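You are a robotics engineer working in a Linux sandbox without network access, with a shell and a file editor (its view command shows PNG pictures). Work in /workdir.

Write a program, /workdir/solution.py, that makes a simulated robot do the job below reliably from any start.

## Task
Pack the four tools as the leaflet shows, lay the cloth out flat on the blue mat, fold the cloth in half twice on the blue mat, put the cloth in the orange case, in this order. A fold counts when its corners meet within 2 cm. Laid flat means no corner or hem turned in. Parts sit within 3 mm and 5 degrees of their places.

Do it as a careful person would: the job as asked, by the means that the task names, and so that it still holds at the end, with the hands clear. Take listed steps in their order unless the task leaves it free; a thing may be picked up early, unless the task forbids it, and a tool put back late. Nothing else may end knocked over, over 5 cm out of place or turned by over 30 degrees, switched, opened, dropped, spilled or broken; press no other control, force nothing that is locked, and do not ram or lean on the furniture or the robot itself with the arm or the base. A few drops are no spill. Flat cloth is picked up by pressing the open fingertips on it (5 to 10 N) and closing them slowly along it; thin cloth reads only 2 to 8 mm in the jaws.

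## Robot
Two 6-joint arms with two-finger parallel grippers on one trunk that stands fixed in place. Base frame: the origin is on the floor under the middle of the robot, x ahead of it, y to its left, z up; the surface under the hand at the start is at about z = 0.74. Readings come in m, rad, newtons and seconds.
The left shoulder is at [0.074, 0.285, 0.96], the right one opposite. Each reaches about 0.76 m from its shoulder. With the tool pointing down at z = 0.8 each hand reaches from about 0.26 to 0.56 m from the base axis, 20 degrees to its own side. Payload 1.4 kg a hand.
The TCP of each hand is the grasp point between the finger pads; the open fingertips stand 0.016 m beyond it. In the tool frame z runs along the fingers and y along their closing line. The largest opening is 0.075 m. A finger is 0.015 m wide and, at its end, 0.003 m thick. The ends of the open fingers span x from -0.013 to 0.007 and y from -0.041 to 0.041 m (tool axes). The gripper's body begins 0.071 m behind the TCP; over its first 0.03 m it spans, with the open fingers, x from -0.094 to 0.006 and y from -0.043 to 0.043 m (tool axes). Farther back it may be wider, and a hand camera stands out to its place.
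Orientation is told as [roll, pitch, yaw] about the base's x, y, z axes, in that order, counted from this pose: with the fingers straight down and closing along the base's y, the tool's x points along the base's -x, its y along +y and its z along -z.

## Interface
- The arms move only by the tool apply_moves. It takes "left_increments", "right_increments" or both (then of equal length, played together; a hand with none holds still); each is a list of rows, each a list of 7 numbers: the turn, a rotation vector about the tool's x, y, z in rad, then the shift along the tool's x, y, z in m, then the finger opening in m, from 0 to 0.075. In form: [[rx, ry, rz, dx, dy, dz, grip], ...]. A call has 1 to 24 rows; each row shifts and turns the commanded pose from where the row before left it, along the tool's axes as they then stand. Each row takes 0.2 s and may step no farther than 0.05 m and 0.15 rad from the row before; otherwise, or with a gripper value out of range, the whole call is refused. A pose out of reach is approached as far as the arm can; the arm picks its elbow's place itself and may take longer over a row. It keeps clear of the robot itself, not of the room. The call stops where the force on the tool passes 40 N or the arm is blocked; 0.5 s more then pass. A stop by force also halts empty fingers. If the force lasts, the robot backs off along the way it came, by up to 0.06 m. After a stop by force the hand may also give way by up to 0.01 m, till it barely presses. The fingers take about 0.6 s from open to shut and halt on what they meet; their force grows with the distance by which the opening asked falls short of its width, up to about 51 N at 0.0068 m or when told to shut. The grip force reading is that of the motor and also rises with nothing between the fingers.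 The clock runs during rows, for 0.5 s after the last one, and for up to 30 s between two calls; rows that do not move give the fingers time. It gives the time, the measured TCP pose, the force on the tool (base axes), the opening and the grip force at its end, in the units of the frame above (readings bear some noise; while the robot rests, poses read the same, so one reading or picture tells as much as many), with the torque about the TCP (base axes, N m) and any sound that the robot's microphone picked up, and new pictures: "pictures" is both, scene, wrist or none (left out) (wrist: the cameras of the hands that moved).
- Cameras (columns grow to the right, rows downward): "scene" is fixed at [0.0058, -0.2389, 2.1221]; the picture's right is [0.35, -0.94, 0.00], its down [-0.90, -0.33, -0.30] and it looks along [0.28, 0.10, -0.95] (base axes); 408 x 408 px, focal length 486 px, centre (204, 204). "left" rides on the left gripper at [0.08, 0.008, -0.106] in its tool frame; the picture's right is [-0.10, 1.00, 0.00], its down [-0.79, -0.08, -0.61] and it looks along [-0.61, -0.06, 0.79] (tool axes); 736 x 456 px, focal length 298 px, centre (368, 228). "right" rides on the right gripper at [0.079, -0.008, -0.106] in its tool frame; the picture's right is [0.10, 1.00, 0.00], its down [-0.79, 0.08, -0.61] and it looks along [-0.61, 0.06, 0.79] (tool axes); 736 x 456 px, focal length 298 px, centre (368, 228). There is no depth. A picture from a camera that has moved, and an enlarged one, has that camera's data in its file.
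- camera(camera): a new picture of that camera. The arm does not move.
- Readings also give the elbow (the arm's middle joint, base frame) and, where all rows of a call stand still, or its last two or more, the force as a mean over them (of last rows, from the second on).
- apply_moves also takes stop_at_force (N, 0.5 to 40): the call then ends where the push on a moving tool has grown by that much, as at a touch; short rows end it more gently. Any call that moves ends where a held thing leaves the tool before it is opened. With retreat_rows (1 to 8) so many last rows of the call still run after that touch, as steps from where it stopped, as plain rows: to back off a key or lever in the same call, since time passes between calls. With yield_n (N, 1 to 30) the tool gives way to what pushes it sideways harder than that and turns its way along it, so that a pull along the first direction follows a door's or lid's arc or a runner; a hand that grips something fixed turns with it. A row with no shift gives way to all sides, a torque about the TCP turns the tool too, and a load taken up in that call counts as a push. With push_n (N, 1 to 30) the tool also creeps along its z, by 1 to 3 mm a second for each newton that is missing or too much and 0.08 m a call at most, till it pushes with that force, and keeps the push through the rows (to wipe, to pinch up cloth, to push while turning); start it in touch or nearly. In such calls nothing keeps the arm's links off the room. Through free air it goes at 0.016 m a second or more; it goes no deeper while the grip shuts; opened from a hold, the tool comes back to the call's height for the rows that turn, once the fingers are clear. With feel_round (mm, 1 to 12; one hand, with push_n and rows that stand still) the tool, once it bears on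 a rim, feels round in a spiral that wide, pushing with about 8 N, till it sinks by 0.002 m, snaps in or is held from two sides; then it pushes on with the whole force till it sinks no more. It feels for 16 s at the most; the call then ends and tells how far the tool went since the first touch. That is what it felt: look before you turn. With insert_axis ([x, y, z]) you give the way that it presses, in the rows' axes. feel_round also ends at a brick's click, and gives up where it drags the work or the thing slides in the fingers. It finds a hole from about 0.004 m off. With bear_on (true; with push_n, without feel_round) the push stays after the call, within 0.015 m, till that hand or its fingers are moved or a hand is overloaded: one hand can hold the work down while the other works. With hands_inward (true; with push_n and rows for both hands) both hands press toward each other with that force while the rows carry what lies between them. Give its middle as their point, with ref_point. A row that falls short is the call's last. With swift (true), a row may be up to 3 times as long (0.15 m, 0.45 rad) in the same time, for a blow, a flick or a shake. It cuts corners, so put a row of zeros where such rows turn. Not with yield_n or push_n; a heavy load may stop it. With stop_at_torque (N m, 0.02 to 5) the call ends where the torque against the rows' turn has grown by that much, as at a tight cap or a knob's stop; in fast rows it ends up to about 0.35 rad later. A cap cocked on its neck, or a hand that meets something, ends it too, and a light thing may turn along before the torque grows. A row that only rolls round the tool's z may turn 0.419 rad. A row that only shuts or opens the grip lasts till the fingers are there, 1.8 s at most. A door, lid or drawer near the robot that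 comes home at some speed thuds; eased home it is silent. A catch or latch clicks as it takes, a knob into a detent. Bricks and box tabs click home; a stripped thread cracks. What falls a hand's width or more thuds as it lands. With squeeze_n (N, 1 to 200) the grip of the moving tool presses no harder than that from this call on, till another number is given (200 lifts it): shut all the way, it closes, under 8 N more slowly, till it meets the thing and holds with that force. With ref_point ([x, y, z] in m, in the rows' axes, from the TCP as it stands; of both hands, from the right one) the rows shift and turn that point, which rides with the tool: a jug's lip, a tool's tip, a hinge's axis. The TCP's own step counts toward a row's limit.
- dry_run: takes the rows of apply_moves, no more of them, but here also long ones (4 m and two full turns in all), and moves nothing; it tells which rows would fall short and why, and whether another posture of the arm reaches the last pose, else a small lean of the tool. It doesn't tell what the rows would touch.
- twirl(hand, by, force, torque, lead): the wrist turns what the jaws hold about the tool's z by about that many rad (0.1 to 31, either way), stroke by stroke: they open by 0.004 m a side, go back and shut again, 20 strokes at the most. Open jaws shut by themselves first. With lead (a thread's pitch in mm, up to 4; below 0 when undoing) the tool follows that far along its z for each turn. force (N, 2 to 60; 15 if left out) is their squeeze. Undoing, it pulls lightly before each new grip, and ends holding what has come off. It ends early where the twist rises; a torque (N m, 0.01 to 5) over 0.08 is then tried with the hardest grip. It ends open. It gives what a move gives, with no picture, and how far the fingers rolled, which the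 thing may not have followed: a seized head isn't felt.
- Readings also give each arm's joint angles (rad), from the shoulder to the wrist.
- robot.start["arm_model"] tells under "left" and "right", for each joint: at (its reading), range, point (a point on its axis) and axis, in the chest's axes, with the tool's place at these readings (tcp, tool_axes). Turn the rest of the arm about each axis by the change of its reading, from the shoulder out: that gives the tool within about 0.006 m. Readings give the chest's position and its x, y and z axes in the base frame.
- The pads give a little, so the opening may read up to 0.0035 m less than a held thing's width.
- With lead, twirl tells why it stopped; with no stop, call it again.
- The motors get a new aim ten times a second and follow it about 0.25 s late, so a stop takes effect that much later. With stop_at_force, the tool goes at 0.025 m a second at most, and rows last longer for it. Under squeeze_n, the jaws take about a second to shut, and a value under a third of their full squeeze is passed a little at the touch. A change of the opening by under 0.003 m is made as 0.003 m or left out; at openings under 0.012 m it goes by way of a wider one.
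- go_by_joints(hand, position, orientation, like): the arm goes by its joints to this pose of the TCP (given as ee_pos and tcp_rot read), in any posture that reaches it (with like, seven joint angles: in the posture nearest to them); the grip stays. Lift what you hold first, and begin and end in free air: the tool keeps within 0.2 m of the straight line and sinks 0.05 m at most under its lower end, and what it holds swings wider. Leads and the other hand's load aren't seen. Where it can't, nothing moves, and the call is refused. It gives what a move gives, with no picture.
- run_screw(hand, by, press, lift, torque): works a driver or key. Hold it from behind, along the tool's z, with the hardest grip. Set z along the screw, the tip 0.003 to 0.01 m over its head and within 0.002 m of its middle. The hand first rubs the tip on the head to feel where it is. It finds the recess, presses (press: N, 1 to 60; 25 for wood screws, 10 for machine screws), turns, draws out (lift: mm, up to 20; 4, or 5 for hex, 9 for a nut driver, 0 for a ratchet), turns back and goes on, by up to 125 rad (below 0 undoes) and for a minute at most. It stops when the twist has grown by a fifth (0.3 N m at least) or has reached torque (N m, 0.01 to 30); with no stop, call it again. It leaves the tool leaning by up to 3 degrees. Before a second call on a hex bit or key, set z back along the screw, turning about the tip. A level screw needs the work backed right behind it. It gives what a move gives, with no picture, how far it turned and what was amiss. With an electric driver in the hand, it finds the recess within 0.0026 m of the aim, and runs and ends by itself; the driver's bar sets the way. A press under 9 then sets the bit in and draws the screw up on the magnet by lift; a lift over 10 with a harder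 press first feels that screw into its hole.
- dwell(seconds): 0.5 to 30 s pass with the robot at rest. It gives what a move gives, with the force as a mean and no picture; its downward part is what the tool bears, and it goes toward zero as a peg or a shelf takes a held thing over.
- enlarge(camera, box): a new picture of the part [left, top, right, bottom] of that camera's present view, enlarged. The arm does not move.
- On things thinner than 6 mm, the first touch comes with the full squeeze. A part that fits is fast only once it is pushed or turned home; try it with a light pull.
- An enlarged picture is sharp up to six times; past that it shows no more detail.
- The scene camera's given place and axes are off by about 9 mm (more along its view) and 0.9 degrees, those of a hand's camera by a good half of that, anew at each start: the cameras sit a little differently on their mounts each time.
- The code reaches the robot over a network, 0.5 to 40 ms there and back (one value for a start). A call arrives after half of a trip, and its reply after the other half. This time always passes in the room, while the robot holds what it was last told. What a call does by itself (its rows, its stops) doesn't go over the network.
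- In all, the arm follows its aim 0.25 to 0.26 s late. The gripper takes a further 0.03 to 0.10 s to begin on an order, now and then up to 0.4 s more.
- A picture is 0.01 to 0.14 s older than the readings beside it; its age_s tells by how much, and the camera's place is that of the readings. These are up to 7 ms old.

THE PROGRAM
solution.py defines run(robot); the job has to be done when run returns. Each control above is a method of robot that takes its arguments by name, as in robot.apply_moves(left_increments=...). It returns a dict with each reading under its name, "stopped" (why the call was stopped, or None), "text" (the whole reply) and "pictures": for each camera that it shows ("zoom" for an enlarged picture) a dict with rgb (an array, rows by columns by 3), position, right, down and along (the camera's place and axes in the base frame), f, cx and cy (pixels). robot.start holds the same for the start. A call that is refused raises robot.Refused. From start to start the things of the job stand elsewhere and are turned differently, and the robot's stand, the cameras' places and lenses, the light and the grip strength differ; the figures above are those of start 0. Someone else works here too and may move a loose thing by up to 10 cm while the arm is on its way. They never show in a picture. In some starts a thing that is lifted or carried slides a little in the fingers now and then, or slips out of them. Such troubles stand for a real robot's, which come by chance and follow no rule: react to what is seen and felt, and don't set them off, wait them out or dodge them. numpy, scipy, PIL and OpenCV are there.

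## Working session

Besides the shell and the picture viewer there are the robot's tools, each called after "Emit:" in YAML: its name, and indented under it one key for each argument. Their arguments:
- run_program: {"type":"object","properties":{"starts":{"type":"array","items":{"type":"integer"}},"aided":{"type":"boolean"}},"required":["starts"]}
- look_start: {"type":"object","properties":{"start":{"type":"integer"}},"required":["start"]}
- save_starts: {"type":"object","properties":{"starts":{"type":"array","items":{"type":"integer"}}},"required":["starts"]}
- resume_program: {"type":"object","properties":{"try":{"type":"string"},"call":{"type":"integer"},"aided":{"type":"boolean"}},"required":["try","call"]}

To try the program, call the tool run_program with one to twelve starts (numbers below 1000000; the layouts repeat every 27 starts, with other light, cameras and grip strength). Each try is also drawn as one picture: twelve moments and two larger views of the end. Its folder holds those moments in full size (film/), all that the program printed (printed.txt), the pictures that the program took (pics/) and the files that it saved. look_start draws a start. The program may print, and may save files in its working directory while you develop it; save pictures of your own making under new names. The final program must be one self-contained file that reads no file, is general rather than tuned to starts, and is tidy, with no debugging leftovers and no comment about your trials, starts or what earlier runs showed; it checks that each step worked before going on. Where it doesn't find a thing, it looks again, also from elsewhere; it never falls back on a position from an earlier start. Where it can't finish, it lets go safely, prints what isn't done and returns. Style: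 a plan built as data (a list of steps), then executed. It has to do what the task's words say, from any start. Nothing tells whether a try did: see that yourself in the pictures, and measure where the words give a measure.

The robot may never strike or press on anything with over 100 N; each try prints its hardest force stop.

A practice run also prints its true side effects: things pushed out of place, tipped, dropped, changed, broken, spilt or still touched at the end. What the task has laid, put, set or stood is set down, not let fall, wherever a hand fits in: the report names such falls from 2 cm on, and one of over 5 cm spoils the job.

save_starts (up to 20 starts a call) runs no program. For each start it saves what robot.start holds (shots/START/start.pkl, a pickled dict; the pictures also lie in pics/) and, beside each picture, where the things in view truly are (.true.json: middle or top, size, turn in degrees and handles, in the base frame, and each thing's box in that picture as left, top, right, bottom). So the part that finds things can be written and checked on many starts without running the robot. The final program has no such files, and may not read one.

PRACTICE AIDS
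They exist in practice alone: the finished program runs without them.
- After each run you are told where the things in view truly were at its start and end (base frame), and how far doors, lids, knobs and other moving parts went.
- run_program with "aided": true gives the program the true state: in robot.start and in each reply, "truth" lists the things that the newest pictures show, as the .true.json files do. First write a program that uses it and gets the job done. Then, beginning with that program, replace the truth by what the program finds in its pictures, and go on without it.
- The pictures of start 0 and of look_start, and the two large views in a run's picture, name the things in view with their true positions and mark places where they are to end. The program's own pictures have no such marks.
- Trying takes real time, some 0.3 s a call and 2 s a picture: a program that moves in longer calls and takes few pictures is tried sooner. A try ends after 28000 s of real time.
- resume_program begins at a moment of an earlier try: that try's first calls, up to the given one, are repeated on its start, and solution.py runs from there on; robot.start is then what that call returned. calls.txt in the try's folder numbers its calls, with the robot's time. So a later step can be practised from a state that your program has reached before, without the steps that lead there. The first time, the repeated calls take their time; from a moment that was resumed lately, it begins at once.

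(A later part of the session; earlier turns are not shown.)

```bash
cd /workdir/dev; ls src; wc -l src/*.py; ls /workdir/runs | tail -5; cat e31.py; cat src/75_fold.py
```

```text
05_dbg.py
10_geometry.py
15_shapes.py
20_vision.py
30_arm.py
40_rig.py
50_things.py
52_bench.py
55_packing.py
60_sheet.py
70_cloth.py
75_fold.py
80_plan.py
    80 src/05_dbg.py
   192 src/10_geometry.py
    85 src/15_shapes.py
   237 src/20_vision.py
   133 src/30_arm.py
   335 src/40_rig.py
   201 src/50_things.py
   124 src/52_bench.py
   276 src/55_packing.py
   146 src/60_sheet.py
   511 src/70_cloth.py
   217 src/75_fold.py
    46 src/80_plan.py
  2583 total
049_start208
049_start209
049_start210
049_start211
050_start3
def run(robot):
    rig=Rig(robot);rig.park('left');a=rig.arms['right']
    for x,y in ((0.33,0.0),(0.30,0.02),(0.28,0.05),(0.26,0.08),(0.33,0.08),(0.25,0.12)):
        o=[]
        for t in (0.25,-0.1,-0.3):
            R=aim(0.96,t);p=np.array([x,y,0.76]);p0,R0=a.command;p1=p+0.2*UP
            rows=[np.r_[log_rot(R0.T@R),R0.T@(p1-p0),0.044].tolist(),np.r_[0,0,0,R.T@(p-p1),0.044].tolist()]
            r=robot.dry_run(right_increments=rows);q=inverse('right',p,R);rk=forward('right',q[None])
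            o.append((t,int(rig.room(rk,link_balls(*rk),0.044,BODY)[0]*1000),round(joint_room(q),2),r['text'][-90:].replace('\n',' ')))
        print(x,y,*o,sep='\n  ')
# ------------------------------------------------ folding and stowing the cloth

SLANT, SPINEWARD = along(np.radians([55, -55]))


def check_fold(rig, ahead, breadth):
    """Make sure that the cloth's outline is half a cloth long toward ahead, and of the given breadth."""
    rig.sheet = watch_mat(rig)
    DBG.cloth("once" if breadth > 0.2 else "twice"); DBG.checkpoint(sheet_views=[v.n for v in rig.sheet.views])  #dbg
    lengths, dents, bulges = rig.sheet.sides(ahead)
    errors = lengths - [CLOTH / 2, breadth, CLOTH / 2, breadth]
    if errors.min() < -0.028 or errors.max() > 0.02 or max(dents.max(), bulges.max()) > 0.02:
        raise Trouble("the fold is not neat")


def lay_doubled(rig, site, way):
    """Lay the cloth, which hangs from its middle line, on a site, with that line toward way."""
    depth = CLOTH / 2 - 0.015
    end = site + (depth - CLOTH / 4) * way
    lay_out(rig, depth, end - (depth + 0.04) * way, end, left_of(way), doubled=True)


def fold_once(rig):
    """Lift the cloth by its middle line and lay it down doubled, at a slant that lets both hands get at it again."""
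    pinches = []
    for hand, side in (("right", 0), ("left", 2)):
        spot, inward = rig.sheet.side_middle(AHEAD, side)
        can_turn = abs(wrap(bearing(inward) + bearing(SLANT) - bearing(spot - shoulder(hand)[:2]))) < 2.1
        pinches.append(Pinch(hand, spot + 0.014 * inward, left_of(inward), (2 if can_turn else -2) * inward, play=0.1, leeway=0.0))
    take_cloth(rig, rig.sheet, pinches, [(WIDE, FIRM)], exactly=True)
    DBG.cloth("pinched")  #dbg
    half = (np.abs(left_of(SLANT)) / 2 + SLANT / 4) * CLOTH
    lay_doubled(rig, site_on_mat(rig, [0.42, 0.02 + rig.mat[1] / 3], half, margin=0.009), SLANT)
    topple_ridge(rig, SIDE, SLANT)
    check_fold(rig, SLANT, CLOTH)


def edge_seen(view, spot, inward, level=MAT_Z):
    """Where the cloth begins on the line through a spot, and how much of it is bare up to an upper layer's edge."""
    lanes, steps = np.linspace(-0.016, 0.016, 17), np.arange(-0.035, 0.06, 0.0004)
    pixels = view.pixels(at(spot + lanes[:, None, None] * left_of(inward) + steps[:, None] * inward, level))
    first = ndimage.median_filter((view.sample(is_yellowish(view.rgb), pixels) > 0.5).argmax(1), 5)
    if first.min() == 0:
        raise Trouble("the cloth has been moved")
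    shade = np.log(view.sample(cv2.blur(view.rgb[..., :2].sum(-1), (5, 1)), pixels) + 10)
    line = np.abs(ndimage.convolve1d(shade, np.r_[0.5, [0] * 3, -1, [0] * 3, 0.5])).clip(0, 0.06)
    inside = np.arange(8, 50)
    line = np.take_along_axis(line, np.minimum(first[:, None] + inside, len(steps) - 1), 1)
    ends = [functools.reduce(lambda score, lane: ndimage.maximum_filter1d(score, 5) + lane, line[::way]) for way in (1, -1)]
    DBG.log("line", [round(0.4 * inside[end.argmax()], 1) for end in ends], round(ends[0].max() / len(lanes), 3), round(float(np.median(line)), 3))  #dbg
    bare = 0.0004 * min(inside[end.argmax()] for end in ends) * (ends[0].max() > 0.04 * len(lanes))
    return spot + np.percentile(steps[first], 75) * inward, bare


class Stance:
    """Open fingertips that stand at the cloth's rim and close along it. Their toe is the side that faces outward."""

    def __init__(self, rig, hand, spot, inward):
        self.rig, self.hand, self.arm, self.spot, self.inward = rig, hand, rig.arms[hand], spot, inward

    def toe_offset(self, R):
        """The way from the TCP to the toe, or to the point under it if the heel is lower."""
        toe = -np.sign(R[:2, 0] @ self.inward) * TOE
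        return R @ [toe, 0.0, TIP] - max(2 * toe * R[2, 0], 0) * UP

    @property
    def toe(self):
        return self.arm.pose[0] + self.toe_offset(self.arm.pose[1])

    def pose(self, toe, R):
        return at(toe, MAT_Z) - self.toe_offset(R), R

    def sight(self):
        """How far the toe stands inside the rim, and how far the upper layer ends inside it."""
        toe = self.toe
        rim, bare = edge_seen(self.rig.look(self.hand, closely=True), toe[:2], self.inward, toe[2] - 0.001)
        DBG.log("toe", self.hand, np.round([(toe[:2] - rim) @ self.inward, (toe[:2] - self.spot) @ left_of(self.inward), (rim - self.spot) @ self.inward, bare, toe[2] - MAT_Z], 4) * 1000, np.round(np.degrees(attitude(self.arm.pose[1]))))  #dbg
        return (toe[:2] - rim) @ self.inward, bare

    def take(self, R, newtons, depth, layered=False):
        """From above, set the toe down at a depth inside the rim, or inside the upper layer's edge."""
        target = edge_seen(self.rig.look(self.hand, learn=False), self.spot, self.inward)[0] + depth * self.inward
        for _ in range(6):
            press_down(self.rig, {self.hand: self.pose(target, R)}, newtons)
            inside, bare = self.sight()
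            error = np.array([inside - depth - layered * bare, (self.toe[:2] - self.spot) @ left_of(self.inward)])
            if abs(error[0]) < 0.0018 and abs(error[1]) < 0.003:
                return inside
            target = target - 0.75 * np.clip(error, -0.012, 0.012) @ [self.inward, left_of(self.inward)]
        raise Trouble("the fingers find no footing at the cloth's rim")

    def step_on_lower_layer(self, on_heel, on_toe):
        """Draw the upper layer back with the heel till the toe is over the lower one, and rock onto the toe."""
        inside = self.take(on_heel, 5.0, -0.004, layered=True)
        target = self.toe[:2]
        for _ in range(6):
            if inside > 0.0015:
                break
            target = target + (0.0035 - inside) * self.inward
            self.rig.go(self.hand, *self.arm.pressing(*self.pose(target, on_heel), 5.0, 2.0 * self.inward), step=0.005, rest=1)
            inside = self.sight()[0]
        DBG.cloth("bared")  #dbg
        self.rig.go(self.hand, *self.arm.pressing(*self.pose(self.toe[:2], on_toe), FIRM), rows=5, rest=1)
        if self.sight()[0] < 0.0003:
            raise Trouble("the lower layer could not be bared")


def fold_again(rig):
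    """Lift the doubled cloth by its short middle line and lay it down in four layers.

    A pinch takes only the layer that it stands on and what lies above, so one hand must stand on the lower layer.
    """
    edge, crease = (Stance(rig, hand, *rig.sheet.side_middle(SLANT, side)) for hand, side in (("right", 3), ("left", 1)))
    poses = plan_pinches(rig, rig.sheet, [
        Pinch(stance.hand, stance.spot + 0.01 * stance.inward, left_of(stance.inward), weight * stance.inward, play=0.1, leeway=0.0, tilt=tilt)
        for stance, weight, tilt in ((edge, 9, 0.15), (crease, 3, 0.5))], WIDE, force=FIRM)
    if poses is None:
        raise Trouble("the hands have no room at the doubled cloth")
    on_heel, (p, R) = aim(attitude(poses["right"][1])[0], -0.1), poses["left"]
    rig.travel({"right": (edge.pose(edge.spot, on_heel)[0] + 0.035 * UP, on_heel, WIDE),
                "left": (p + at(-0.075 * crease.inward, 0.05), R, WIDE)}, rest=1)
    edge.step_on_lower_layer(on_heel, poses["right"][1])
    rig.go("left", p + 0.03 * UP, R, rest=1)
    crease.take(R, FIRM, 0.003)
    close_on_cloth(rig, poses, dict.fromkeys(poses, np.zeros(3)), WIDE, FIRM)
    rig.shift(SIDE, 0.025 * UP, step=0.02, rest=1)
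    view = rig.look("right", learn=False)
    beneath = place((*edge.spot, bearing(edge.inward)), box(np.linspace(0.012, 0.022, 5), np.linspace(-0.015, 0.015, 9), (MAT_Z,)))
    left_behind = view.sample(is_yellowish(view.rgb), view.pixels(beneath)).mean()
    DBG.log("beneath", round(left_behind, 2), [arm.opening for arm in rig.arms.values()]); DBG.cloth("pinched"); rig.look("left", learn=False)  #dbg
    if left_behind > 0.75 or not all(arm.holding for arm in rig.arms.values()):
        raise Trouble("the doubled cloth could not be pinched")
    lay_doubled(rig, site_on_mat(rig, [max(rig.mat[0] - 0.06, 0.355), 0.02 + 0.7 * rig.mat[1]], CLOTH / 4 + 0.03), SPINEWARD)
    rig.shift(SIDE, np.zeros(3), grip=0.026, rows=2, rest=1)
    rig.shift(SIDE, 0.07 * UP, step=0.018)
    check_fold(rig, SPINEWARD, CLOTH / 2)


def take_spine(rig, sheet, width=0.034, bank=0.9):
    """Bank the right hand, push its lower finger along the mat to the folded cloth's spine, and shut it there."""
    def pose(angles, inside, height=0.0):
        R = aim(*parts(angles))
        lower_tip = turned(R, np.array([0.0, 0.0, TIP]) - np.sign(R[..., 2, 1:2]) * [0.0, width / 2 + 0.0035, 0.0])
        return at(spine + inside * inward, MAT_Z + height) - lower_tip + TOE * np.abs(R[..., 2, :1]) * UP, R

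    def cost(angles):
        postures = np.array([arm.joints_for(*pose(angles, *where)) for where in ((-0.015, 0.03), (0.012, 0.0))])
        return (norm((angles - wanted) / [0.5, 0.3, 0.5]) ** 2
                + 6 * rig.lack({"right": postures}, width, gap=0.014, slack=0.05).max(0) ** 2)

    arm, (spine, inward) = rig.arms["right"], sheet.side_middle(SPINEWARD, 1)
    wanted = np.array([bearing(-left_of(inward)), 0.0, bank])
    angles = minimise(cost, [wanted], 0.2)
    DBG.log("scoop", np.round(np.degrees(angles - wanted)), round(cost(angles), 2))  #dbg
    rig.travel({"right": (*pose(angles, -0.015, 0.035), width)}, rest=1)
    sheet.trimmed([rig.look("right", learn=False)], 0.85)
    press_down(rig, {"right": pose(angles, -0.012)}, 2.5)
    inside = 0.012
    for _ in range(3):
        rig.go("right", *arm.pressing(*pose(angles, inside), 2.5, 2.0 * inward), step=0.007, rest=1)
        short = (pose(angles, 0.004)[0] - arm.pose[0])[:2] @ inward
        DBG.log("slid", round(short, 4))  #dbg
        if short < 0.004:
            break
        inside += min(short, 0.012)
    rig.set_grip("right", 0.0, rest=2)
    rig.carry([{"right": (arm.tip + at(0.008 * inward, 0.025), (angles[0], 0, 0.3))}], step=0.02, rest=1)
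    if not arm.holding:
        raise Trouble("the folded cloth could not be pinched")
    return inward


def stow_cloth(rig):
    """Draw the folded cloth by its spine over the rim into the case, so low that it trails flat."""
    rig.park("left")
    find_case(rig)
    middle, inward = rig.poses[CASE.name][0][:2], take_spine(rig, rig.sheet)
    rig.look("right", learn=False); DBG.cloth("taken")  #dbg
    arm, way, drag = rig.arms["right"], -left_of(AHEAD), 0.12
    tail, last_tail = arm.tip[:2] + drag * inward, middle + (CLOTH / 4 - 0.01 - drag) * way
    reach = norm(last_tail - tail)
    curve = interpolate.CubicHermiteSpline([0, 1], [tail, last_tail], [-0.7 * reach * inward, 1.3 * reach * way])
    heading, stops = attitude(arm.pose[1])[0] - bearing(-inward), []
    for share in np.linspace(0, 1, 16)[1:]:
        forward_way = unit(curve(share, 1))
        spot = curve(share) + drag * forward_way
        height = np.interp((spot - middle) @ way, [-0.19, -0.13, -0.03, 0.03, 0.06], [0.04, 0.07, 0.075, 0.045, 0.012])
        stops.append({"right": (at(spot, MAT_Z + height), heading + bearing(forward_way))})
    carry_cloth(rig, stops, step=0.018)
    rig.shift(["right"], np.zeros(3), grip=0.03, rows=2, rest=1)
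    rig.shift(["right"], 0.08 * UP, step=0.018)
    DBG.cloth("stowed")  #dbg


def check_case(rig):
    """Make sure that the cloth lies folded on the case's floor."""
    p, R = pose = rig.poses[CASE.name]
    walls = [carried(box((x - half_x, x + half_x), (y - half_y, y + half_y), (0, top - TABLE_Z)), *pose)
             for (x, y), (half_x, half_y), top in CASE_WALLS]
    spots, views = patch_of_table(p[:2] + [0.02, 0.0], 0.11, 0.09), []
    for _ in range(3):
        views.append(rig.survey("right", spots, (0.22, 0.35), upright=2, away_from=[view.p for view in views]))
    sheet = Sheet([view.behind(walls) for view in views], FLOOR_Z + 0.004)
    DBG.log("incase", np.round(np.abs((at(sheet.rim, 0.0) - p) @ R)[:, :2].max(0), 3)); sheet.sides(-left_of(AHEAD))  #dbg
    if np.abs((at(sheet.rim, 0.0) - p) @ R)[:, :2].max() > 0.11 or not 0.21 < sheet.area < 0.32:
        raise Trouble("the cloth does not lie folded in the case")


def check_tools(rig):
    """Make sure that all tools are still down in their pockets."""
    spots, views = [chained(rig.poses[CASE.name], tool.pocket)[0] + rise * UP for tool in TOOLS for rise in (0, tool.height)], []
    astray = TOOLS
    while astray and len(views) < 3:
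        views.append(rig.survey("right", spots, (0.25, 0.45), lowest=0.92, away_from=[view.p for view in views]))
        astray = [tool for tool in astray if not is_packed(rig, tool, views[-1:])]
    if astray:
        raise Trouble("not in its pocket: " + ", ".join(tool.name for tool in astray))
```

```bash
cd /workdir/dev; cat src/70_cloth.py
```

```text
# ------------------------------------------------------- handling the cloth

HEM = 0.008
WIDE, FIRM = 0.044, 18.0
PINCH_TRIES = ((0.042, FIRM), (WIDE, FIRM), (0.052, FIRM))
# Places (x, y to the hand's side, z) and headings from which the hands watch a mat whose middle is at x = 0.41.
WATCHES = ((0.285, 0.115, 1.0, 0.0), (0.50, 0.14, 0.92, -1.5))


class Pinch:
    """A place to take the cloth, closing along a line give or take play.

    From a side, the outer finger stands just inside spot and does all the closing; else spot is their middle.
    The fingers may stand up to leeway from there so as to be wholly on the cloth.
    """

    def __init__(self, hand, spot, closing, wide_side=(0, 0), from_side=False, play=0.5, leeway=0.012, tilt=0.0):
        self.hand, self.spot, self.closing, self.wide_side = hand, spot, closing, np.asarray(wide_side)
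        self.from_side, self.play, self.leeway, self.tilt = from_side, play, leeway, tilt

    def middle(self, width):
        return self.spot + self.from_side * self.closing * (width / 2 + HEM)

    def pose(self, middle, heading, tilt):
        R = aim(heading, tilt)
        return at(np.broadcast_to(middle, R.shape[:-2] + (2,)), MAT_Z + TOE * np.abs(np.sin(tilt))) - TIP * R[..., 2], R

    def draw(self, R, width):
        """The hand's shift while it closes, which leaves the inner finger and the cloth under it at rest."""
        return self.from_side * np.sign(R[..., :2, 1] @ self.closing)[..., None] * R[..., 1] * width / 2

    def awkwardness(self, heading, tilt):
        turn = wrap(heading - bearing(left_of(self.closing)), np.pi)
        return (0.4 * (turn / self.play) ** 2 + (tilt - self.tilt) ** 2
                + 0.5 * (norm(self.wide_side) - along(heading) @ self.wide_side))


def plan_pinches(rig, sheet, pinches, width=PINCH_TRIES[0][0], stroke=(0.0, 0.0), force=10.0):
    """Poses by hand for one pinch or for two at once; None if there is no room for them."""
    middles = [pinch.middle(width) for pinch in pinches]

    def poses(angles):
        return {pinch.hand: pinch.pose(middles[k], *parts(angles[..., k, :])) for k, pinch in enumerate(pinches)}

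    def lack(angles):
        postures, commands = {}, {}
        for pinch, (p, R) in zip(pinches, poses(angles).values()):
            arm = rig.arms[pinch.hand]
            q = arm.joints_for(np.array([p + 0.035 * UP, p, p + pinch.draw(R, width) + at(stroke, 0.0)]), R)
            postures[pinch.hand], commands[pinch.hand] = q, np.concatenate([q[:1], arm.strained(q[1:], -force * UP)])
        return rig.lack(postures, width, gap=0.014, slack=0.05, commands=commands).max(0)

    def cost(angles):
        return 6 * lack(angles) ** 2 + sum(pinch.awkwardness(*parts(angles[..., k, :])) for k, pinch in enumerate(pinches))

    choices = [[(bearing(pinch.closing) + side * np.pi / 2, tilt) for side in (-1, 1) for tilt in (-0.45, -0.2, 0, 0.2, 0.45)]
               for pinch in pinches]
    best = minimise(cost, list(itertools.product(*choices)), [[pinch.play, 0.2] for pinch in pinches], count=60)
    middles = [middle + sheet.footing(pose, width, pinch.leeway)
               for middle, pinch, pose in zip(middles, pinches, poses(best).values())]
    if lack(best) > 0.6:
        best = minimise(cost, [best], 0.08, rounds=3, count=60)
    DBG.log("plan", np.round(np.degrees(best)).tolist(), round(lack(best), 2), round(cost(best), 2))  #dbg
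    return poses(best) if lack(best) < 0.8 and cost(best) < 7 else None


def press_down(rig, poses, newtons, exactly=False):
    """From just above, set the fingertips down at poses and press; exactly, by trial touches that show how far they miss."""
    def pressing(force):
        return {hand: (*rig.arms[hand].pressing(p - misses[hand], R, force), None) for hand, (p, R) in poses.items()}

    def descent():
        return [{hand: (p - misses[hand] + height * UP, R, None) for hand, (p, R) in poses.items()}
                for height in (0.014, 0.004)] + [pressing(3.0)]

    misses, stops = dict.fromkeys(poses, np.zeros(3)), None
    for _ in range(2 * exactly):
        rig.trace(descent(), step=0.02, rest=1)
        errors = {hand: at(rig.arms[hand].pose[0] - p, 0.0) for hand, (p, R) in poses.items()}
        DBG.log("touch", {h: np.round(e[:2] * 1000, 1).tolist() for h, e in errors.items()})  #dbg
        if max(map(norm, errors.values())) < 0.0023:
            stops = []
            break
        misses = {hand: misses[hand] + 0.9 * np.clip(errors[hand], -0.012, 0.012) for hand in poses}
    rig.trace((descent() if stops is None else stops) + [pressing(newtons)], step=0.02, rest=1)
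    DBG.log("pressed", newtons, {h: np.round((rig.arms[h].pose[0] - poses[h][0]) * 1000).tolist() for h in poses})  #dbg


def close_on_cloth(rig, poses, draws, width, force):
    """Shut the pressing fingers; if the robot stops, press again before going on."""
    def pressing(shares, grip):
        return {hand: (*rig.arms[hand].pressing(p + shares[hand] * draws[hand], R, force, 100 * draws[hand]), grip)
                for hand, (p, R) in poses.items()}

    poses = {hand: (at(rig.arms[hand].pose[0], p[2]), R) for hand, (p, R) in poses.items()}
    for _ in range(3):
        rows = 1 + int(max(rig.arms[hand].grip for hand in poses) / 0.0065) * any(draw.any() for draw in draws.values())
        if rig.trace([pressing(dict.fromkeys(poses, 1.0), 0.0)], rows=rows, rest=2):
            break
        rig.trace([pressing({hand: 1 - rig.arms[hand].grip / width for hand in poses}, None)], rows=2)
    DBG.log("shut", {h: (rig.arms[h].opening, np.round((rig.arms[h].pose[0] - poses[h][0] - draws[h]) * 1000).tolist()) for h in poses})  #dbg


def take_cloth(rig, sheet, pinches, tries=PINCH_TRIES, exactly=False):
    """Pinch the cloth and lift it a little."""
    for width, force in tries:
        poses = plan_pinches(rig, sheet, pinches, width, force=force)
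        if poses is None:
            break
        rig.travel({hand: (p + 0.035 * UP, R, width) for hand, (p, R) in poses.items()}, rest=1)
        sheet = sheet.trimmed([rig.look(hand, learn=False) for hand in poses], 0.94 if exactly else 0.5)
        for pinch in pinches:
            p, R = poses[pinch.hand]
            poses[pinch.hand] = p + at(sheet.footing((p, R), width, pinch.leeway), 0.0), R
        press_down(rig, poses, force, exactly)
        close_on_cloth(rig, poses, {pinch.hand: pinch.draw(poses[pinch.hand][1], width) for pinch in pinches}, width, force)
        rig.shift(poses, 0.025 * UP, step=0.02, rest=1)
        DBG.log("PINCH", width, {h: (rig.arms[h].opening, np.round(np.degrees(attitude(R)[:2])).tolist(), np.round(p[:2], 3).tolist()) for h, (p, R) in poses.items()})  #dbg
        pinches = [pinch for pinch in pinches if not rig.arms[pinch.hand].holding]
        if not pinches:
            return
    raise Trouble("the cloth could not be pinched")


def carry_cloth(rig, stops, **options):
    """Take the cloth through stops of {hand: (fingertips, heading)}."""
    rig.carry([{hand: (tip, (heading, 0, 0)) for hand, (tip, heading) in stop.items()} for stop in stops], **options)
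    if not all(rig.arms[hand].holding for hand in stops[0]):
        raise Trouble("the cloth slipped out of the fingers")


def run_up(rig, end, way, depth):
    """Where the hands begin to draw out a hanging cloth along the base's x axis."""
    return np.array([np.clip(end[0] - way[0] * (depth + 0.06), 0.235, rig.mat[0] + 0.21), end[1]])


def lay_out(rig, depth, start, end, across, doubled=False):
    """Let the cloth hang to a depth between the hands, and draw it out while their middle goes from start to end.

    The left hand ends to the across side. A doubled cloth is lifted clear before it is moved; any other is pulled taut.
    """
    def hands_line():
        return (rig.arms["left"].tip - rig.arms["right"].tip)[:2]

    def stop(point, span, share=1.0):
        half = at(along(bearing(line) + share * turn) * span / 2, 0.0)
        return {hand: (point + SIDE[hand] * half, headings[hand] + share * turn) for hand in SIDE}

    middle, line = (rig.arms["left"].tip + rig.arms["right"].tip) / 2, hands_line()
    turn = wrap(bearing(across) - bearing(line))
    headings = {hand: attitude(arm.pose[1])[0] for hand, arm in rig.arms.items()}
    span, top, floor, stops = norm(line), MAT_Z + depth + 0.045, 0.024, []
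    if doubled:
        span, middle[2], floor = span + 0.004, top - 0.015, 0.011
        stops = [stop(middle, span, 0.0)]
    for u in np.linspace(0.15, 1, 6):
        point = at(middle[:2] + (start - middle[:2]) * u ** 2, middle[2] + (top - middle[2]) * np.sin(u * np.pi / 2))
        stops.append(stop(point, span, min(1.0, 1.3 * u)))
    carry_cloth(rig, stops, rest=2)
    for _ in range(0 if doubled else 4):
        span = norm(hands_line()) + 0.055
        carry_cloth(rig, [stop(at(start, top), span)], step=0.012, rest=1)
        DBG.log("stretch", round(span, 3), round(norm(hands_line()), 3))  #dbg
        if span - norm(hands_line()) > 0.024 or span > 1.4 * CLOTH:
            span = norm(hands_line()) + 0.016
            break
    DBG.cloth("hung")  #dbg
    carry_cloth(rig, [stop(at(start + share * (end - start), MAT_Z + z), span) for share, z in (
        (0.0, depth + 0.02), (0.3, 0.72 * depth), (0.6, 0.36 * depth + floor / 3), (0.87, floor + 0.006), (1.0, floor))],
        step=0.028)
    DBG.cloth("laid")  #dbg
    return norm(hands_line())


def topple_ridge(rig, hands, outward, **options):
    """Open so that the inner finger stays and then brushes the pinched ridge over."""
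    rig.shift(hands, at(0.02 * outward, 0.003), grip=0.04, rows=4, rest=1, **options)
    rig.shift(hands, at(0.025 * outward, 0.006), at(0.03 * outward, 0.06), step=0.018, **options)
    DBG.cloth("released")  #dbg


def press_hem_flat(rig, sheet, outward, width=0.046, force=6.0):
    """Set the pinched corners down, press them, and open while drawing them outward."""
    stroke = (width / 2 + 0.012) * outward
    starts = {hand: arm.tip[:2] - 0.012 * outward for hand, arm in rig.arms.items()}
    poses = plan_pinches(rig, sheet, [Pinch(hand, start + stroke, outward, -8 * rig.arms[hand].pose[1][:2, 0], play=0.6, leeway=0.0)
                                      for hand, start in starts.items()], width)
    if poses is None:
        return topple_ridge(rig, SIDE, outward)
    rig.trace([{hand: (*rig.arms[hand].pressing(p - at(stroke, 0.0), R, force), 0.0) for hand, (p, R) in poses.items()}],
              step=0.012, rest=1)
    rig.trace([{hand: (*rig.arms[hand].pressing(p, R, force, 2.0 * outward), width) for hand, (p, R) in poses.items()}],
              rows=8, rest=2)
    rig.shift(SIDE, 0.06 * UP, step=0.025)
    DBG.cloth("released")  #dbg


def unpinch(rig, width=0.044):
    """Set pinched ridges down and spread them again."""
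    poses = {hand: arm.pressing(arm.pose[0] + (MAT_Z + 0.004 - arm.tip[2]) * UP, arm.pose[1], 5.0)
             for hand, arm in rig.arms.items() if arm.holding}
    if poses:
        rig.trace([{hand: (*pose, None) for hand, pose in poses.items()}], step=0.015)
        rig.trace([{hand: (*pose, width) for hand, pose in poses.items()}], rows=5, rest=1)
        rig.shift(poses, 0.05 * UP)


def lift_hands(rig, hands):
    for hand in hands:
        if rig.arms[hand].tip[2] < MAT_Z + 0.05:
            rig.shift([hand], (MAT_Z + 0.085 - rig.arms[hand].tip[2]) * UP)


def put_cloth_down(rig):
    """Lower whatever the hands still hold of the cloth onto the mat, and let go."""
    rig.recover()
    holding = {hand: arm for hand, arm in rig.arms.items() if arm.holding}
    lift_hands(rig, [hand for hand in SIDE if hand not in holding])
    if any(arm.tip[2] > MAT_Z + 0.05 for arm in holding.values()):
        for hand in SIDE.keys() - holding:
            rig.park(hand)
        middle = np.mean([arm.tip[:2] for arm in holding.values()], 0)
        shift = site_on_mat(rig, np.maximum(middle, [0.36, -1.0]), 0.1) - middle
        rig.carry([{hand: (arm.tip + share * at(shift, MAT_Z + 0.02 - arm.tip[2]), (attitude(arm.pose[1])[0], 0, 0))
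                    for hand, arm in holding.items()} for share in (0.25, 0.5, 0.75, 1.0)])
    unpinch(rig)


def patch_of_table(middle, half_x, half_y):
    spots = at(middle, MAT_Z) + box(np.linspace(-half_x, half_x, 5), np.linspace(-half_y, half_y, 5), (0,))
    return spots[spots[:, 0] > 0.19]


def complete_sheet(rig, views, hands):
    """The cloth's outline, with more views of whatever part of it is hidden."""
    sheet = Sheet(views)
    for _ in range(2):
        if len(sheet.hidden) < 12:
            break
        spots = at(sheet.hidden[::len(sheet.hidden) // 12], MAT_Z)
        hand = min(hands, key=lambda h: norm(spots.mean(0) - shoulder(h)))
        sheet = Sheet(sheet.views + [rig.survey(hand, spots, (0.25, 0.45), upright=2)])
    return sheet


def watch_mat(rig):
    """The cloth's outline as both hands see it from above the mat's near side and from above its far corners."""
    views = []
    for x, aside, z, heading in sorted(WATCHES, key=lambda watch: abs(watch[0] - rig.arms["left"].tip[0])):
        x += (rig.mat[0] - 0.41) * 3 * (x - 0.285)
        wishes = {hand: ([x, 0.8 * rig.mat[1] + side * aside, z], (side * heading, 0, 0)) for hand, side in SIDE.items()}
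        poses, _ = rig.posed(wishes, {hand: (None, aim(*angles)) for hand, (_, angles) in wishes.items()}, OPEN, gap=0.03)
        rig.travel({hand: (*pose, None) for hand, pose in poses.items()}, rest=1)
        views += [rig.look(hand) for hand in SIDE]
    try:
        return complete_sheet(rig, views, SIDE)
    except Trouble:
        return find_cloth(rig)


def watch_patch(rig, hand, patch):
    """The cloth's outline on a patch of the table, from two sides."""
    view = rig.survey(hand, patch, (0.25, 0.45), upright=2)
    return Sheet([view, rig.survey(hand, patch, (0.25, 0.45), upright=2, away_from=[view.p])])


def find_cloth(rig):
    """Look for the cloth beside the mat, on it and in the case."""
    for shift in ([0.0, 0.33], [0.0, 0.05], [-0.05, -0.28], [0.1, 0.45], [-0.05, 0.55]):
        hand = "left" if shift[1] > 0 else "right"
        rig.park(OTHER[hand])
        view = rig.survey(hand, patch_of_table(rig.mat[:2] + shift, 0.15, 0.17), (0.3, 0.5), upright=2)
        try:
            rough = Sheet([view])
        except Trouble:
            continue
        spots = at(rough.rim[::len(rough.rim) // 20], MAT_Z)
        return complete_sheet(rig, [view, rig.survey(hand, spots, (0.3, 0.5), upright=2, away_from=[view.p])], [hand])
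    raise Trouble("the cloth is nowhere to be seen")


# -------------------------------------------------------- spreading the cloth

def site_on_mat(rig, wanted, half, margin=0.022):
    """The place nearest to a wanted one at which a thing of some half size lies on the mat."""
    play = np.maximum(MAT_HALF - half - margin, 0)
    return np.clip(wanted, rig.mat[:2] - play, rig.mat[:2] + play)


def cloth_site(rig):
    return site_on_mat(rig, [0.40, max(0.0, 0.02 + rig.mat[1] / 2)], CLOTH / 2)


def hem_pinch(hand, corner, other_end, inward, doubled):
    """A pinch at one end of an edge whose ridge runs along that edge; farther in, it takes only the top layer."""
    deep = 0.022 * (doubled and corner.angle > 1.15)
    way = unit(other_end - corner.point)
    return Pinch(hand, corner.point + (0.014 + deep) * way + deep * inward, inward, 0.3 * way, from_side=True, leeway=0.024)


def lay_by_hem(rig, sheet, way):
    """Lay the cloth, held at both ends of an edge, a little beyond its site. Gives the side that trailed."""
    hem, site = 0.048, cloth_site(rig)
    site[0] = np.clip(site[0] + 0.04 * way[0], 0.36, 0.44)
    end = site + way * (CLOTH / 2 - hem - 0.012)
    lay_out(rig, CLOTH - hem, run_up(rig, end, way, CLOTH - hem), end, left_of(AHEAD))
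    press_hem_flat(rig, sheet, way)
    return -way


def fetch_cloth(rig, sheet):
    """Lift the cloth straight up from in or beside the case, and draw it out on the mat."""
    rig.park("left")
    spots = sheet.spots(sheet.mask)[::20]
    room = np.min([block.distance(at(spots, MAT_Z + 0.01)) for block in rig.blocks[CASE.name]], 0)
    spot = spots[np.minimum(room - 0.03, sheet.depth(spots) - 0.01).argmax()]
    take_cloth(rig, sheet, [Pinch("right", spot, left_of(AHEAD), 0.5 * AHEAD, play=1.5)])
    x, y = 0.36, rig.mat[1]
    carry_cloth(rig, [{"right": (tip, 0.3)} for tip in (at(spot, 0.9), at(spot, 1.0), (0.34, spot[1], 1.14), (x, y - 0.1, 1.14),
                                                       (x, y - 0.03, 0.98), (x, y + 0.08, 0.8))])
    put_cloth_down(rig)


def open_crumple(rig, sheet, tried):
    """Find an edge of a crumpled cloth and lay it out by that edge. Gives the side that trailed.

    Drawn out by a tip, the cloth ends in a corner; spread between tip and corner, a third corner trails.
    """
    rig.park("right")
    tips = sorted(sheet.corners(), key=lambda c: min(c.flaw, 0.9 + 0.5 * c.angle) - 8 * norm(c.point - sheet.middle)
                  + sum(norm(c.point - spot) < 0.03 for spot in tried))
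    pinches = (Pinch("left", tip.point + 0.02 * tip.inward, left_of(tip.inward), -0.3 * tip.inward, play=1.0) for tip in tips)
    pinch = next((pinch for pinch in pinches if plan_pinches(rig, sheet, [pinch])), None)
    if pinch is None:
        raise Trouble("no tip of the cloth is in reach")
    tried.append(pinch.spot)
    take_cloth(rig, sheet, [pinch], ((0.040, 10.0),) + PINCH_TRIES[1:])
    left, y = rig.arms["left"], max(rig.mat[1] - 0.17, -0.13)
    heading = attitude(left.pose[1])[0]
    carry_cloth(rig, [{"left": stop} for stop in (
        (at(left.tip, 0.86), heading), ((0.18 + left.tip[0] / 2, left.tip[1], 1.02), heading / 2),
        ((0.36, (left.tip[1] + y) / 2, 1.13), 0.0), ((0.33, y + 0.04, 1.16), -0.3), ((0.32, y, 1.15), -0.4))], rest=2)
    carry_cloth(rig, [{"left": stop} for stop in (
        ((0.34, y + 0.07, 1.09), -0.2), ((0.38, y + 0.19, 0.99), 0.3), ((0.42, y + 0.3, 0.87), 0.8), ((0.45, y + 0.39, 0.77), 1.2))])
    DBG.cloth("drawn")  #dbg

    sheet = watch_patch(rig, "right", patch_of_table([0.35, y + 0.1], 0.09, 0.11))
    tail = Corner(sheet, int(norm(sheet.rim - left.tip[:2]).argmax()))
    side = int(tail.lengths[1] > tail.lengths[0])
    edge = tail.stretches[side]
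    spot = edge[min(len(edge) - 8, 25)] if len(edge) > 20 else tail.point
    inward = unit(unit(left.tip[:2] - spot) + (1 - 2 * side) * left_of(unit(edge[-1] - edge[0])))
    take_cloth(rig, sheet, [Pinch("right", spot + 0.02 * inward, left_of(inward), play=1.2, leeway=0.016)])
    y = max(rig.mat[1] + 0.03, 0.02)
    end = np.array([0.30, y])
    span = lay_out(rig, 0.22, run_up(rig, end, -AHEAD, 0.22), end, left_of(AHEAD))
    topple_ridge(rig, ["right"], -AHEAD)

    sheet = watch_patch(rig, "right", patch_of_table([0.46, y], 0.09, 0.13))
    corners = [c for c in sheet.corners() if norm(c.point - left.tip[:2]) > 0.15] or sheet.corners()
    apex = max(corners, key=lambda c: c.point[0] - 0.015 * min(c.flaw, 2) + 0.2 * min(norm(c.point - left.tip[:2]), CLOTH))
    DBG.log("apex", round(span, 3), np.round(apex.point, 3), round(apex.flaw, 1))  #dbg
    inward = left_of(unit(left.tip[:2] - apex.point))
    take_cloth(rig, sheet, [hem_pinch("right", apex, left.tip[:2], inward, span > 1.12 * CLOTH)])
    return lay_by_hem(rig, sheet, AHEAD)


def likely_edges(sheet, trailing):
    """Pairs of corners, with the cloth on their left, likeliest to be the ends of an edge first; not the one just held."""
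    hindmost = (sheet.rim @ trailing).max()
    edges = []
    for first, second in itertools.permutations(sheet.corners(), 2):
        ends = np.array([first.point, second.point])
        length, inward = norm(ends[1] - ends[0]), left_of(unit(ends[1] - ends[0]))
        beyond = ((ends[0] - sheet.rim) @ inward).max()
        doubt = (2 * abs(length - CLOTH) + 1.2 * beyond + 0.02 * (min(first.flaw, 2.5) + min(second.flaw, 2.5))
                 + 0.1 * (hindmost - ends @ trailing).sum() + 0.015 * abs(inward[1]) * (sheet.area > 0.8))
        if length > 0.19 and doubt < 0.3 and inward @ trailing < 0.7:
            edges.append((doubt, first, second))
    return [edge[1:] for edge in sorted(edges, key=lambda edge: edge[0])]


def lay_by_edge(rig, sheet, trailing, doubled):
    """Lift the cloth by both ends of an edge and lay it on its site. Gives the side that trailed, or None."""
    for ends in likely_edges(sheet, trailing)[:4]:
        inward = left_of(unit(ends[1].point - ends[0].point))
        shares = [(("right", "left"), AHEAD), (("left", "right"), -AHEAD)][::1 if inward[0] < 0 else -1]
        for hands, way in shares[:1 if abs(inward[0]) > 0.6 else 2]:
            pinches = [hem_pinch(hands[k], ends[k], ends[1 - k].point, inward, doubled) for k in (0, 1)]
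            if plan_pinches(rig, sheet, pinches, force=FIRM):
                DBG.log("edge", np.round([c.point for c in ends], 3).tolist(), doubled, way[0])  #dbg
                take_cloth(rig, sheet, pinches)
                return lay_by_hem(rig, sheet, way)
    return None


def slide_cloth(rig, sheet, stroke, width=0.07, force=4.5):
    """Press on the edge that faces a way and draw the cloth along, which unrolls what is turned under behind.

    Tells whether the hands had room for it.
    """
    way = unit(stroke)
    right, left = sheet.quad(way)[1:3]
    shares = ({hand: 0.5 + 0.28 * side * np.sign(way[0]) for hand, side in SIDE.items()} if abs(way[0]) > 0.7
              else {"left" if way[1] > 0 else "right": 0.5})
    poses = plan_pinches(rig, sheet, [Pinch(hand, right + share * (left - right) - 0.016 * way, unit(left - right), play=0.4, leeway=0.03)
                                      for hand, share in shares.items()], width, stroke + 0.02 * way, force)
    DBG.log("slide", np.round(stroke, 3), poses is not None)  #dbg
    if poses is None:
        return False
    rig.travel({hand: (p + 0.035 * UP, R, width) for hand, (p, R) in poses.items()})
    press_down(rig, poses, force)
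    rig.trace([{hand: (*rig.arms[hand].pressing(p + at(stroke, 0.0), R, force, 0.9 * force * way), None)
                for hand, (p, R) in poses.items()}], step=0.012, rest=1)
    DBG.log("stroke", round(norm(stroke), 3), [round((rig.arms[h].pose[0] - p)[:2] @ way, 3) for h, (p, R) in poses.items()])  #dbg
    rig.shift(poses, 0.04 * UP, step=0.025)
    DBG.cloth("stroked")  #dbg
    return True


def room_on_mat(rig, sheet, way):
    """How far the cloth can slide along one of the base's axes before it leaves the mat or comes under the trunk."""
    border = place((0, 0, -rig.mat[2]), sheet.rim - rig.mat[:2]) @ way
    room = np.abs(way) @ MAT_HALF - 0.003 - border.max()
    return min(room, sheet.rim[:, 0].min() - 0.195) if way[0] < 0 else room


def unevenness(sheet):
    """How far the outline is from a whole square; up to one, the cloth lies flat."""
    lengths, dents, bulges = sheet.sides()
    return max((1 - sheet.area) / 0.035, (CLOTH - lengths.min()) / 0.014, dents.max() / 0.009, bulges.max() / 0.013)


def lies_square(sheet):
    """Whether the cloth lies open and along the mat's sides, but for a hem or a corner."""
    lengths, frame = sheet.sides()[0], sheet.frame()
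    return (sheet.area > 0.8 and lengths.min() > CLOTH - 0.075 and lengths.max() < CLOTH + 0.03
            and abs(bearing(frame[1] - frame[0])) < 0.3)


def centring_stroke(rig, sheet):
    """The slide that brings a flat cloth onto its site, or None if it lies well there."""
    offset = cloth_site(rig) - sheet.middle
    for way in (AHEAD, -AHEAD, left_of(AHEAD), -left_of(AHEAD)):
        if room_on_mat(rig, sheet, -way) < 0 or offset @ way > 0.045:
            return np.clip(offset @ way + 0.005, 0.025, 0.06) * way
    return None


def smoothing_stroke(rig, sheet, trailing):
    """The slide that unrolls most: away from the hem that was held, or from a side's hem if the cloth is too narrow."""
    square, (_, dents, bulges) = sheet.square(), sheet.sides()
    short, narrow = CLOTH - norm(np.roll(square, -1, 0) - square).reshape(2, 2).mean(0)
    way = trailing
    if narrow > max(short, 0.012):
        way = left_of(AHEAD) * (1 if dents[0] + bulges[0] > dents[2] + bulges[2] else -1)
    way = way if room_on_mat(rig, sheet, way) > 0.018 else -way
    DBG.log("smooth", round(short, 3), round(narrow, 3), way)  #dbg
    return min(room_on_mat(rig, sheet, way) + 0.004, 0.055) * way


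class Spreading:
    """What has been done to the cloth since it was last a crumple."""

    def __init__(self, rig):
        self.rig, self.tips, self.areas = rig, [], []
        self.trailing, self.just_laid, self.slides = -AHEAD, False, 0

    def slide(self, sheet, stroke):
        self.just_laid, self.slides = False, self.slides + 1
        if stroke[0]:
            self.trailing = unit(stroke)
        return slide_cloth(self.rig, sheet, stroke)

    def lay(self, sheet):
        """Lay the cloth by an edge; where that has led nowhere, start afresh from a tip."""
        areas, hint = self.areas + [sheet.area], self.trailing * self.just_laid
        self.areas, self.just_laid, self.slides, trailing = areas, False, 0, None
        if sheet.middle[1] < self.rig.mat[1] - 0.13:
            return fetch_cloth(self.rig, sheet)
        stuck = len(areas) > 3 and sheet.area < min(0.6, max(areas[:-3]) + 0.05)
        if (np.abs(sheet.middle - self.rig.mat[:2]) < MAT_HALF).all() and not stuck:
            trailing = lay_by_edge(self.rig, sheet, hint, len(areas) > 1 and sheet.area < min(0.62, areas[-2] + 0.04))
        if trailing is None:
            self.areas, trailing = [], open_crumple(self.rig, sheet, self.tips)
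        self.trailing, self.just_laid = trailing, True


def spread_cloth(rig):
    """Lay the cloth out and smooth it, again and again if need be, till its outline is a whole square on the mat."""
    spreading, look = Spreading(rig), find_cloth if rig.sheet is None else watch_mat
    for turn in range(30):
        try:
            rig.sheet = sheet = look(rig)
            look, stroke = watch_mat, None
            DBG.checkpoint(sheet_views=[v.n for v in sheet.views], spreading={k: v for k, v in vars(spreading).items() if k != "rig"})  #dbg
            if lies_square(sheet) and unevenness(sheet) < 1 + max(turn - 12, 0) / 25:
                stroke = centring_stroke(rig, sheet)
                if stroke is None:
                    DBG.log("FLAT"); DBG.cloth("flat")  #dbg
                    return
            elif lies_square(sheet) and spreading.slides < 4:
                stroke = smoothing_stroke(rig, sheet, spreading.trailing)
            if stroke is None or spreading.slides > 6 or not spreading.slide(sheet, stroke):
                spreading.lay(sheet)
        except Trouble as trouble:
            DBG.log("TROUBLE", trouble, where(trouble))  #dbg
            put_cloth_down(rig)
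    raise Trouble("the cloth does not lie flat")
```

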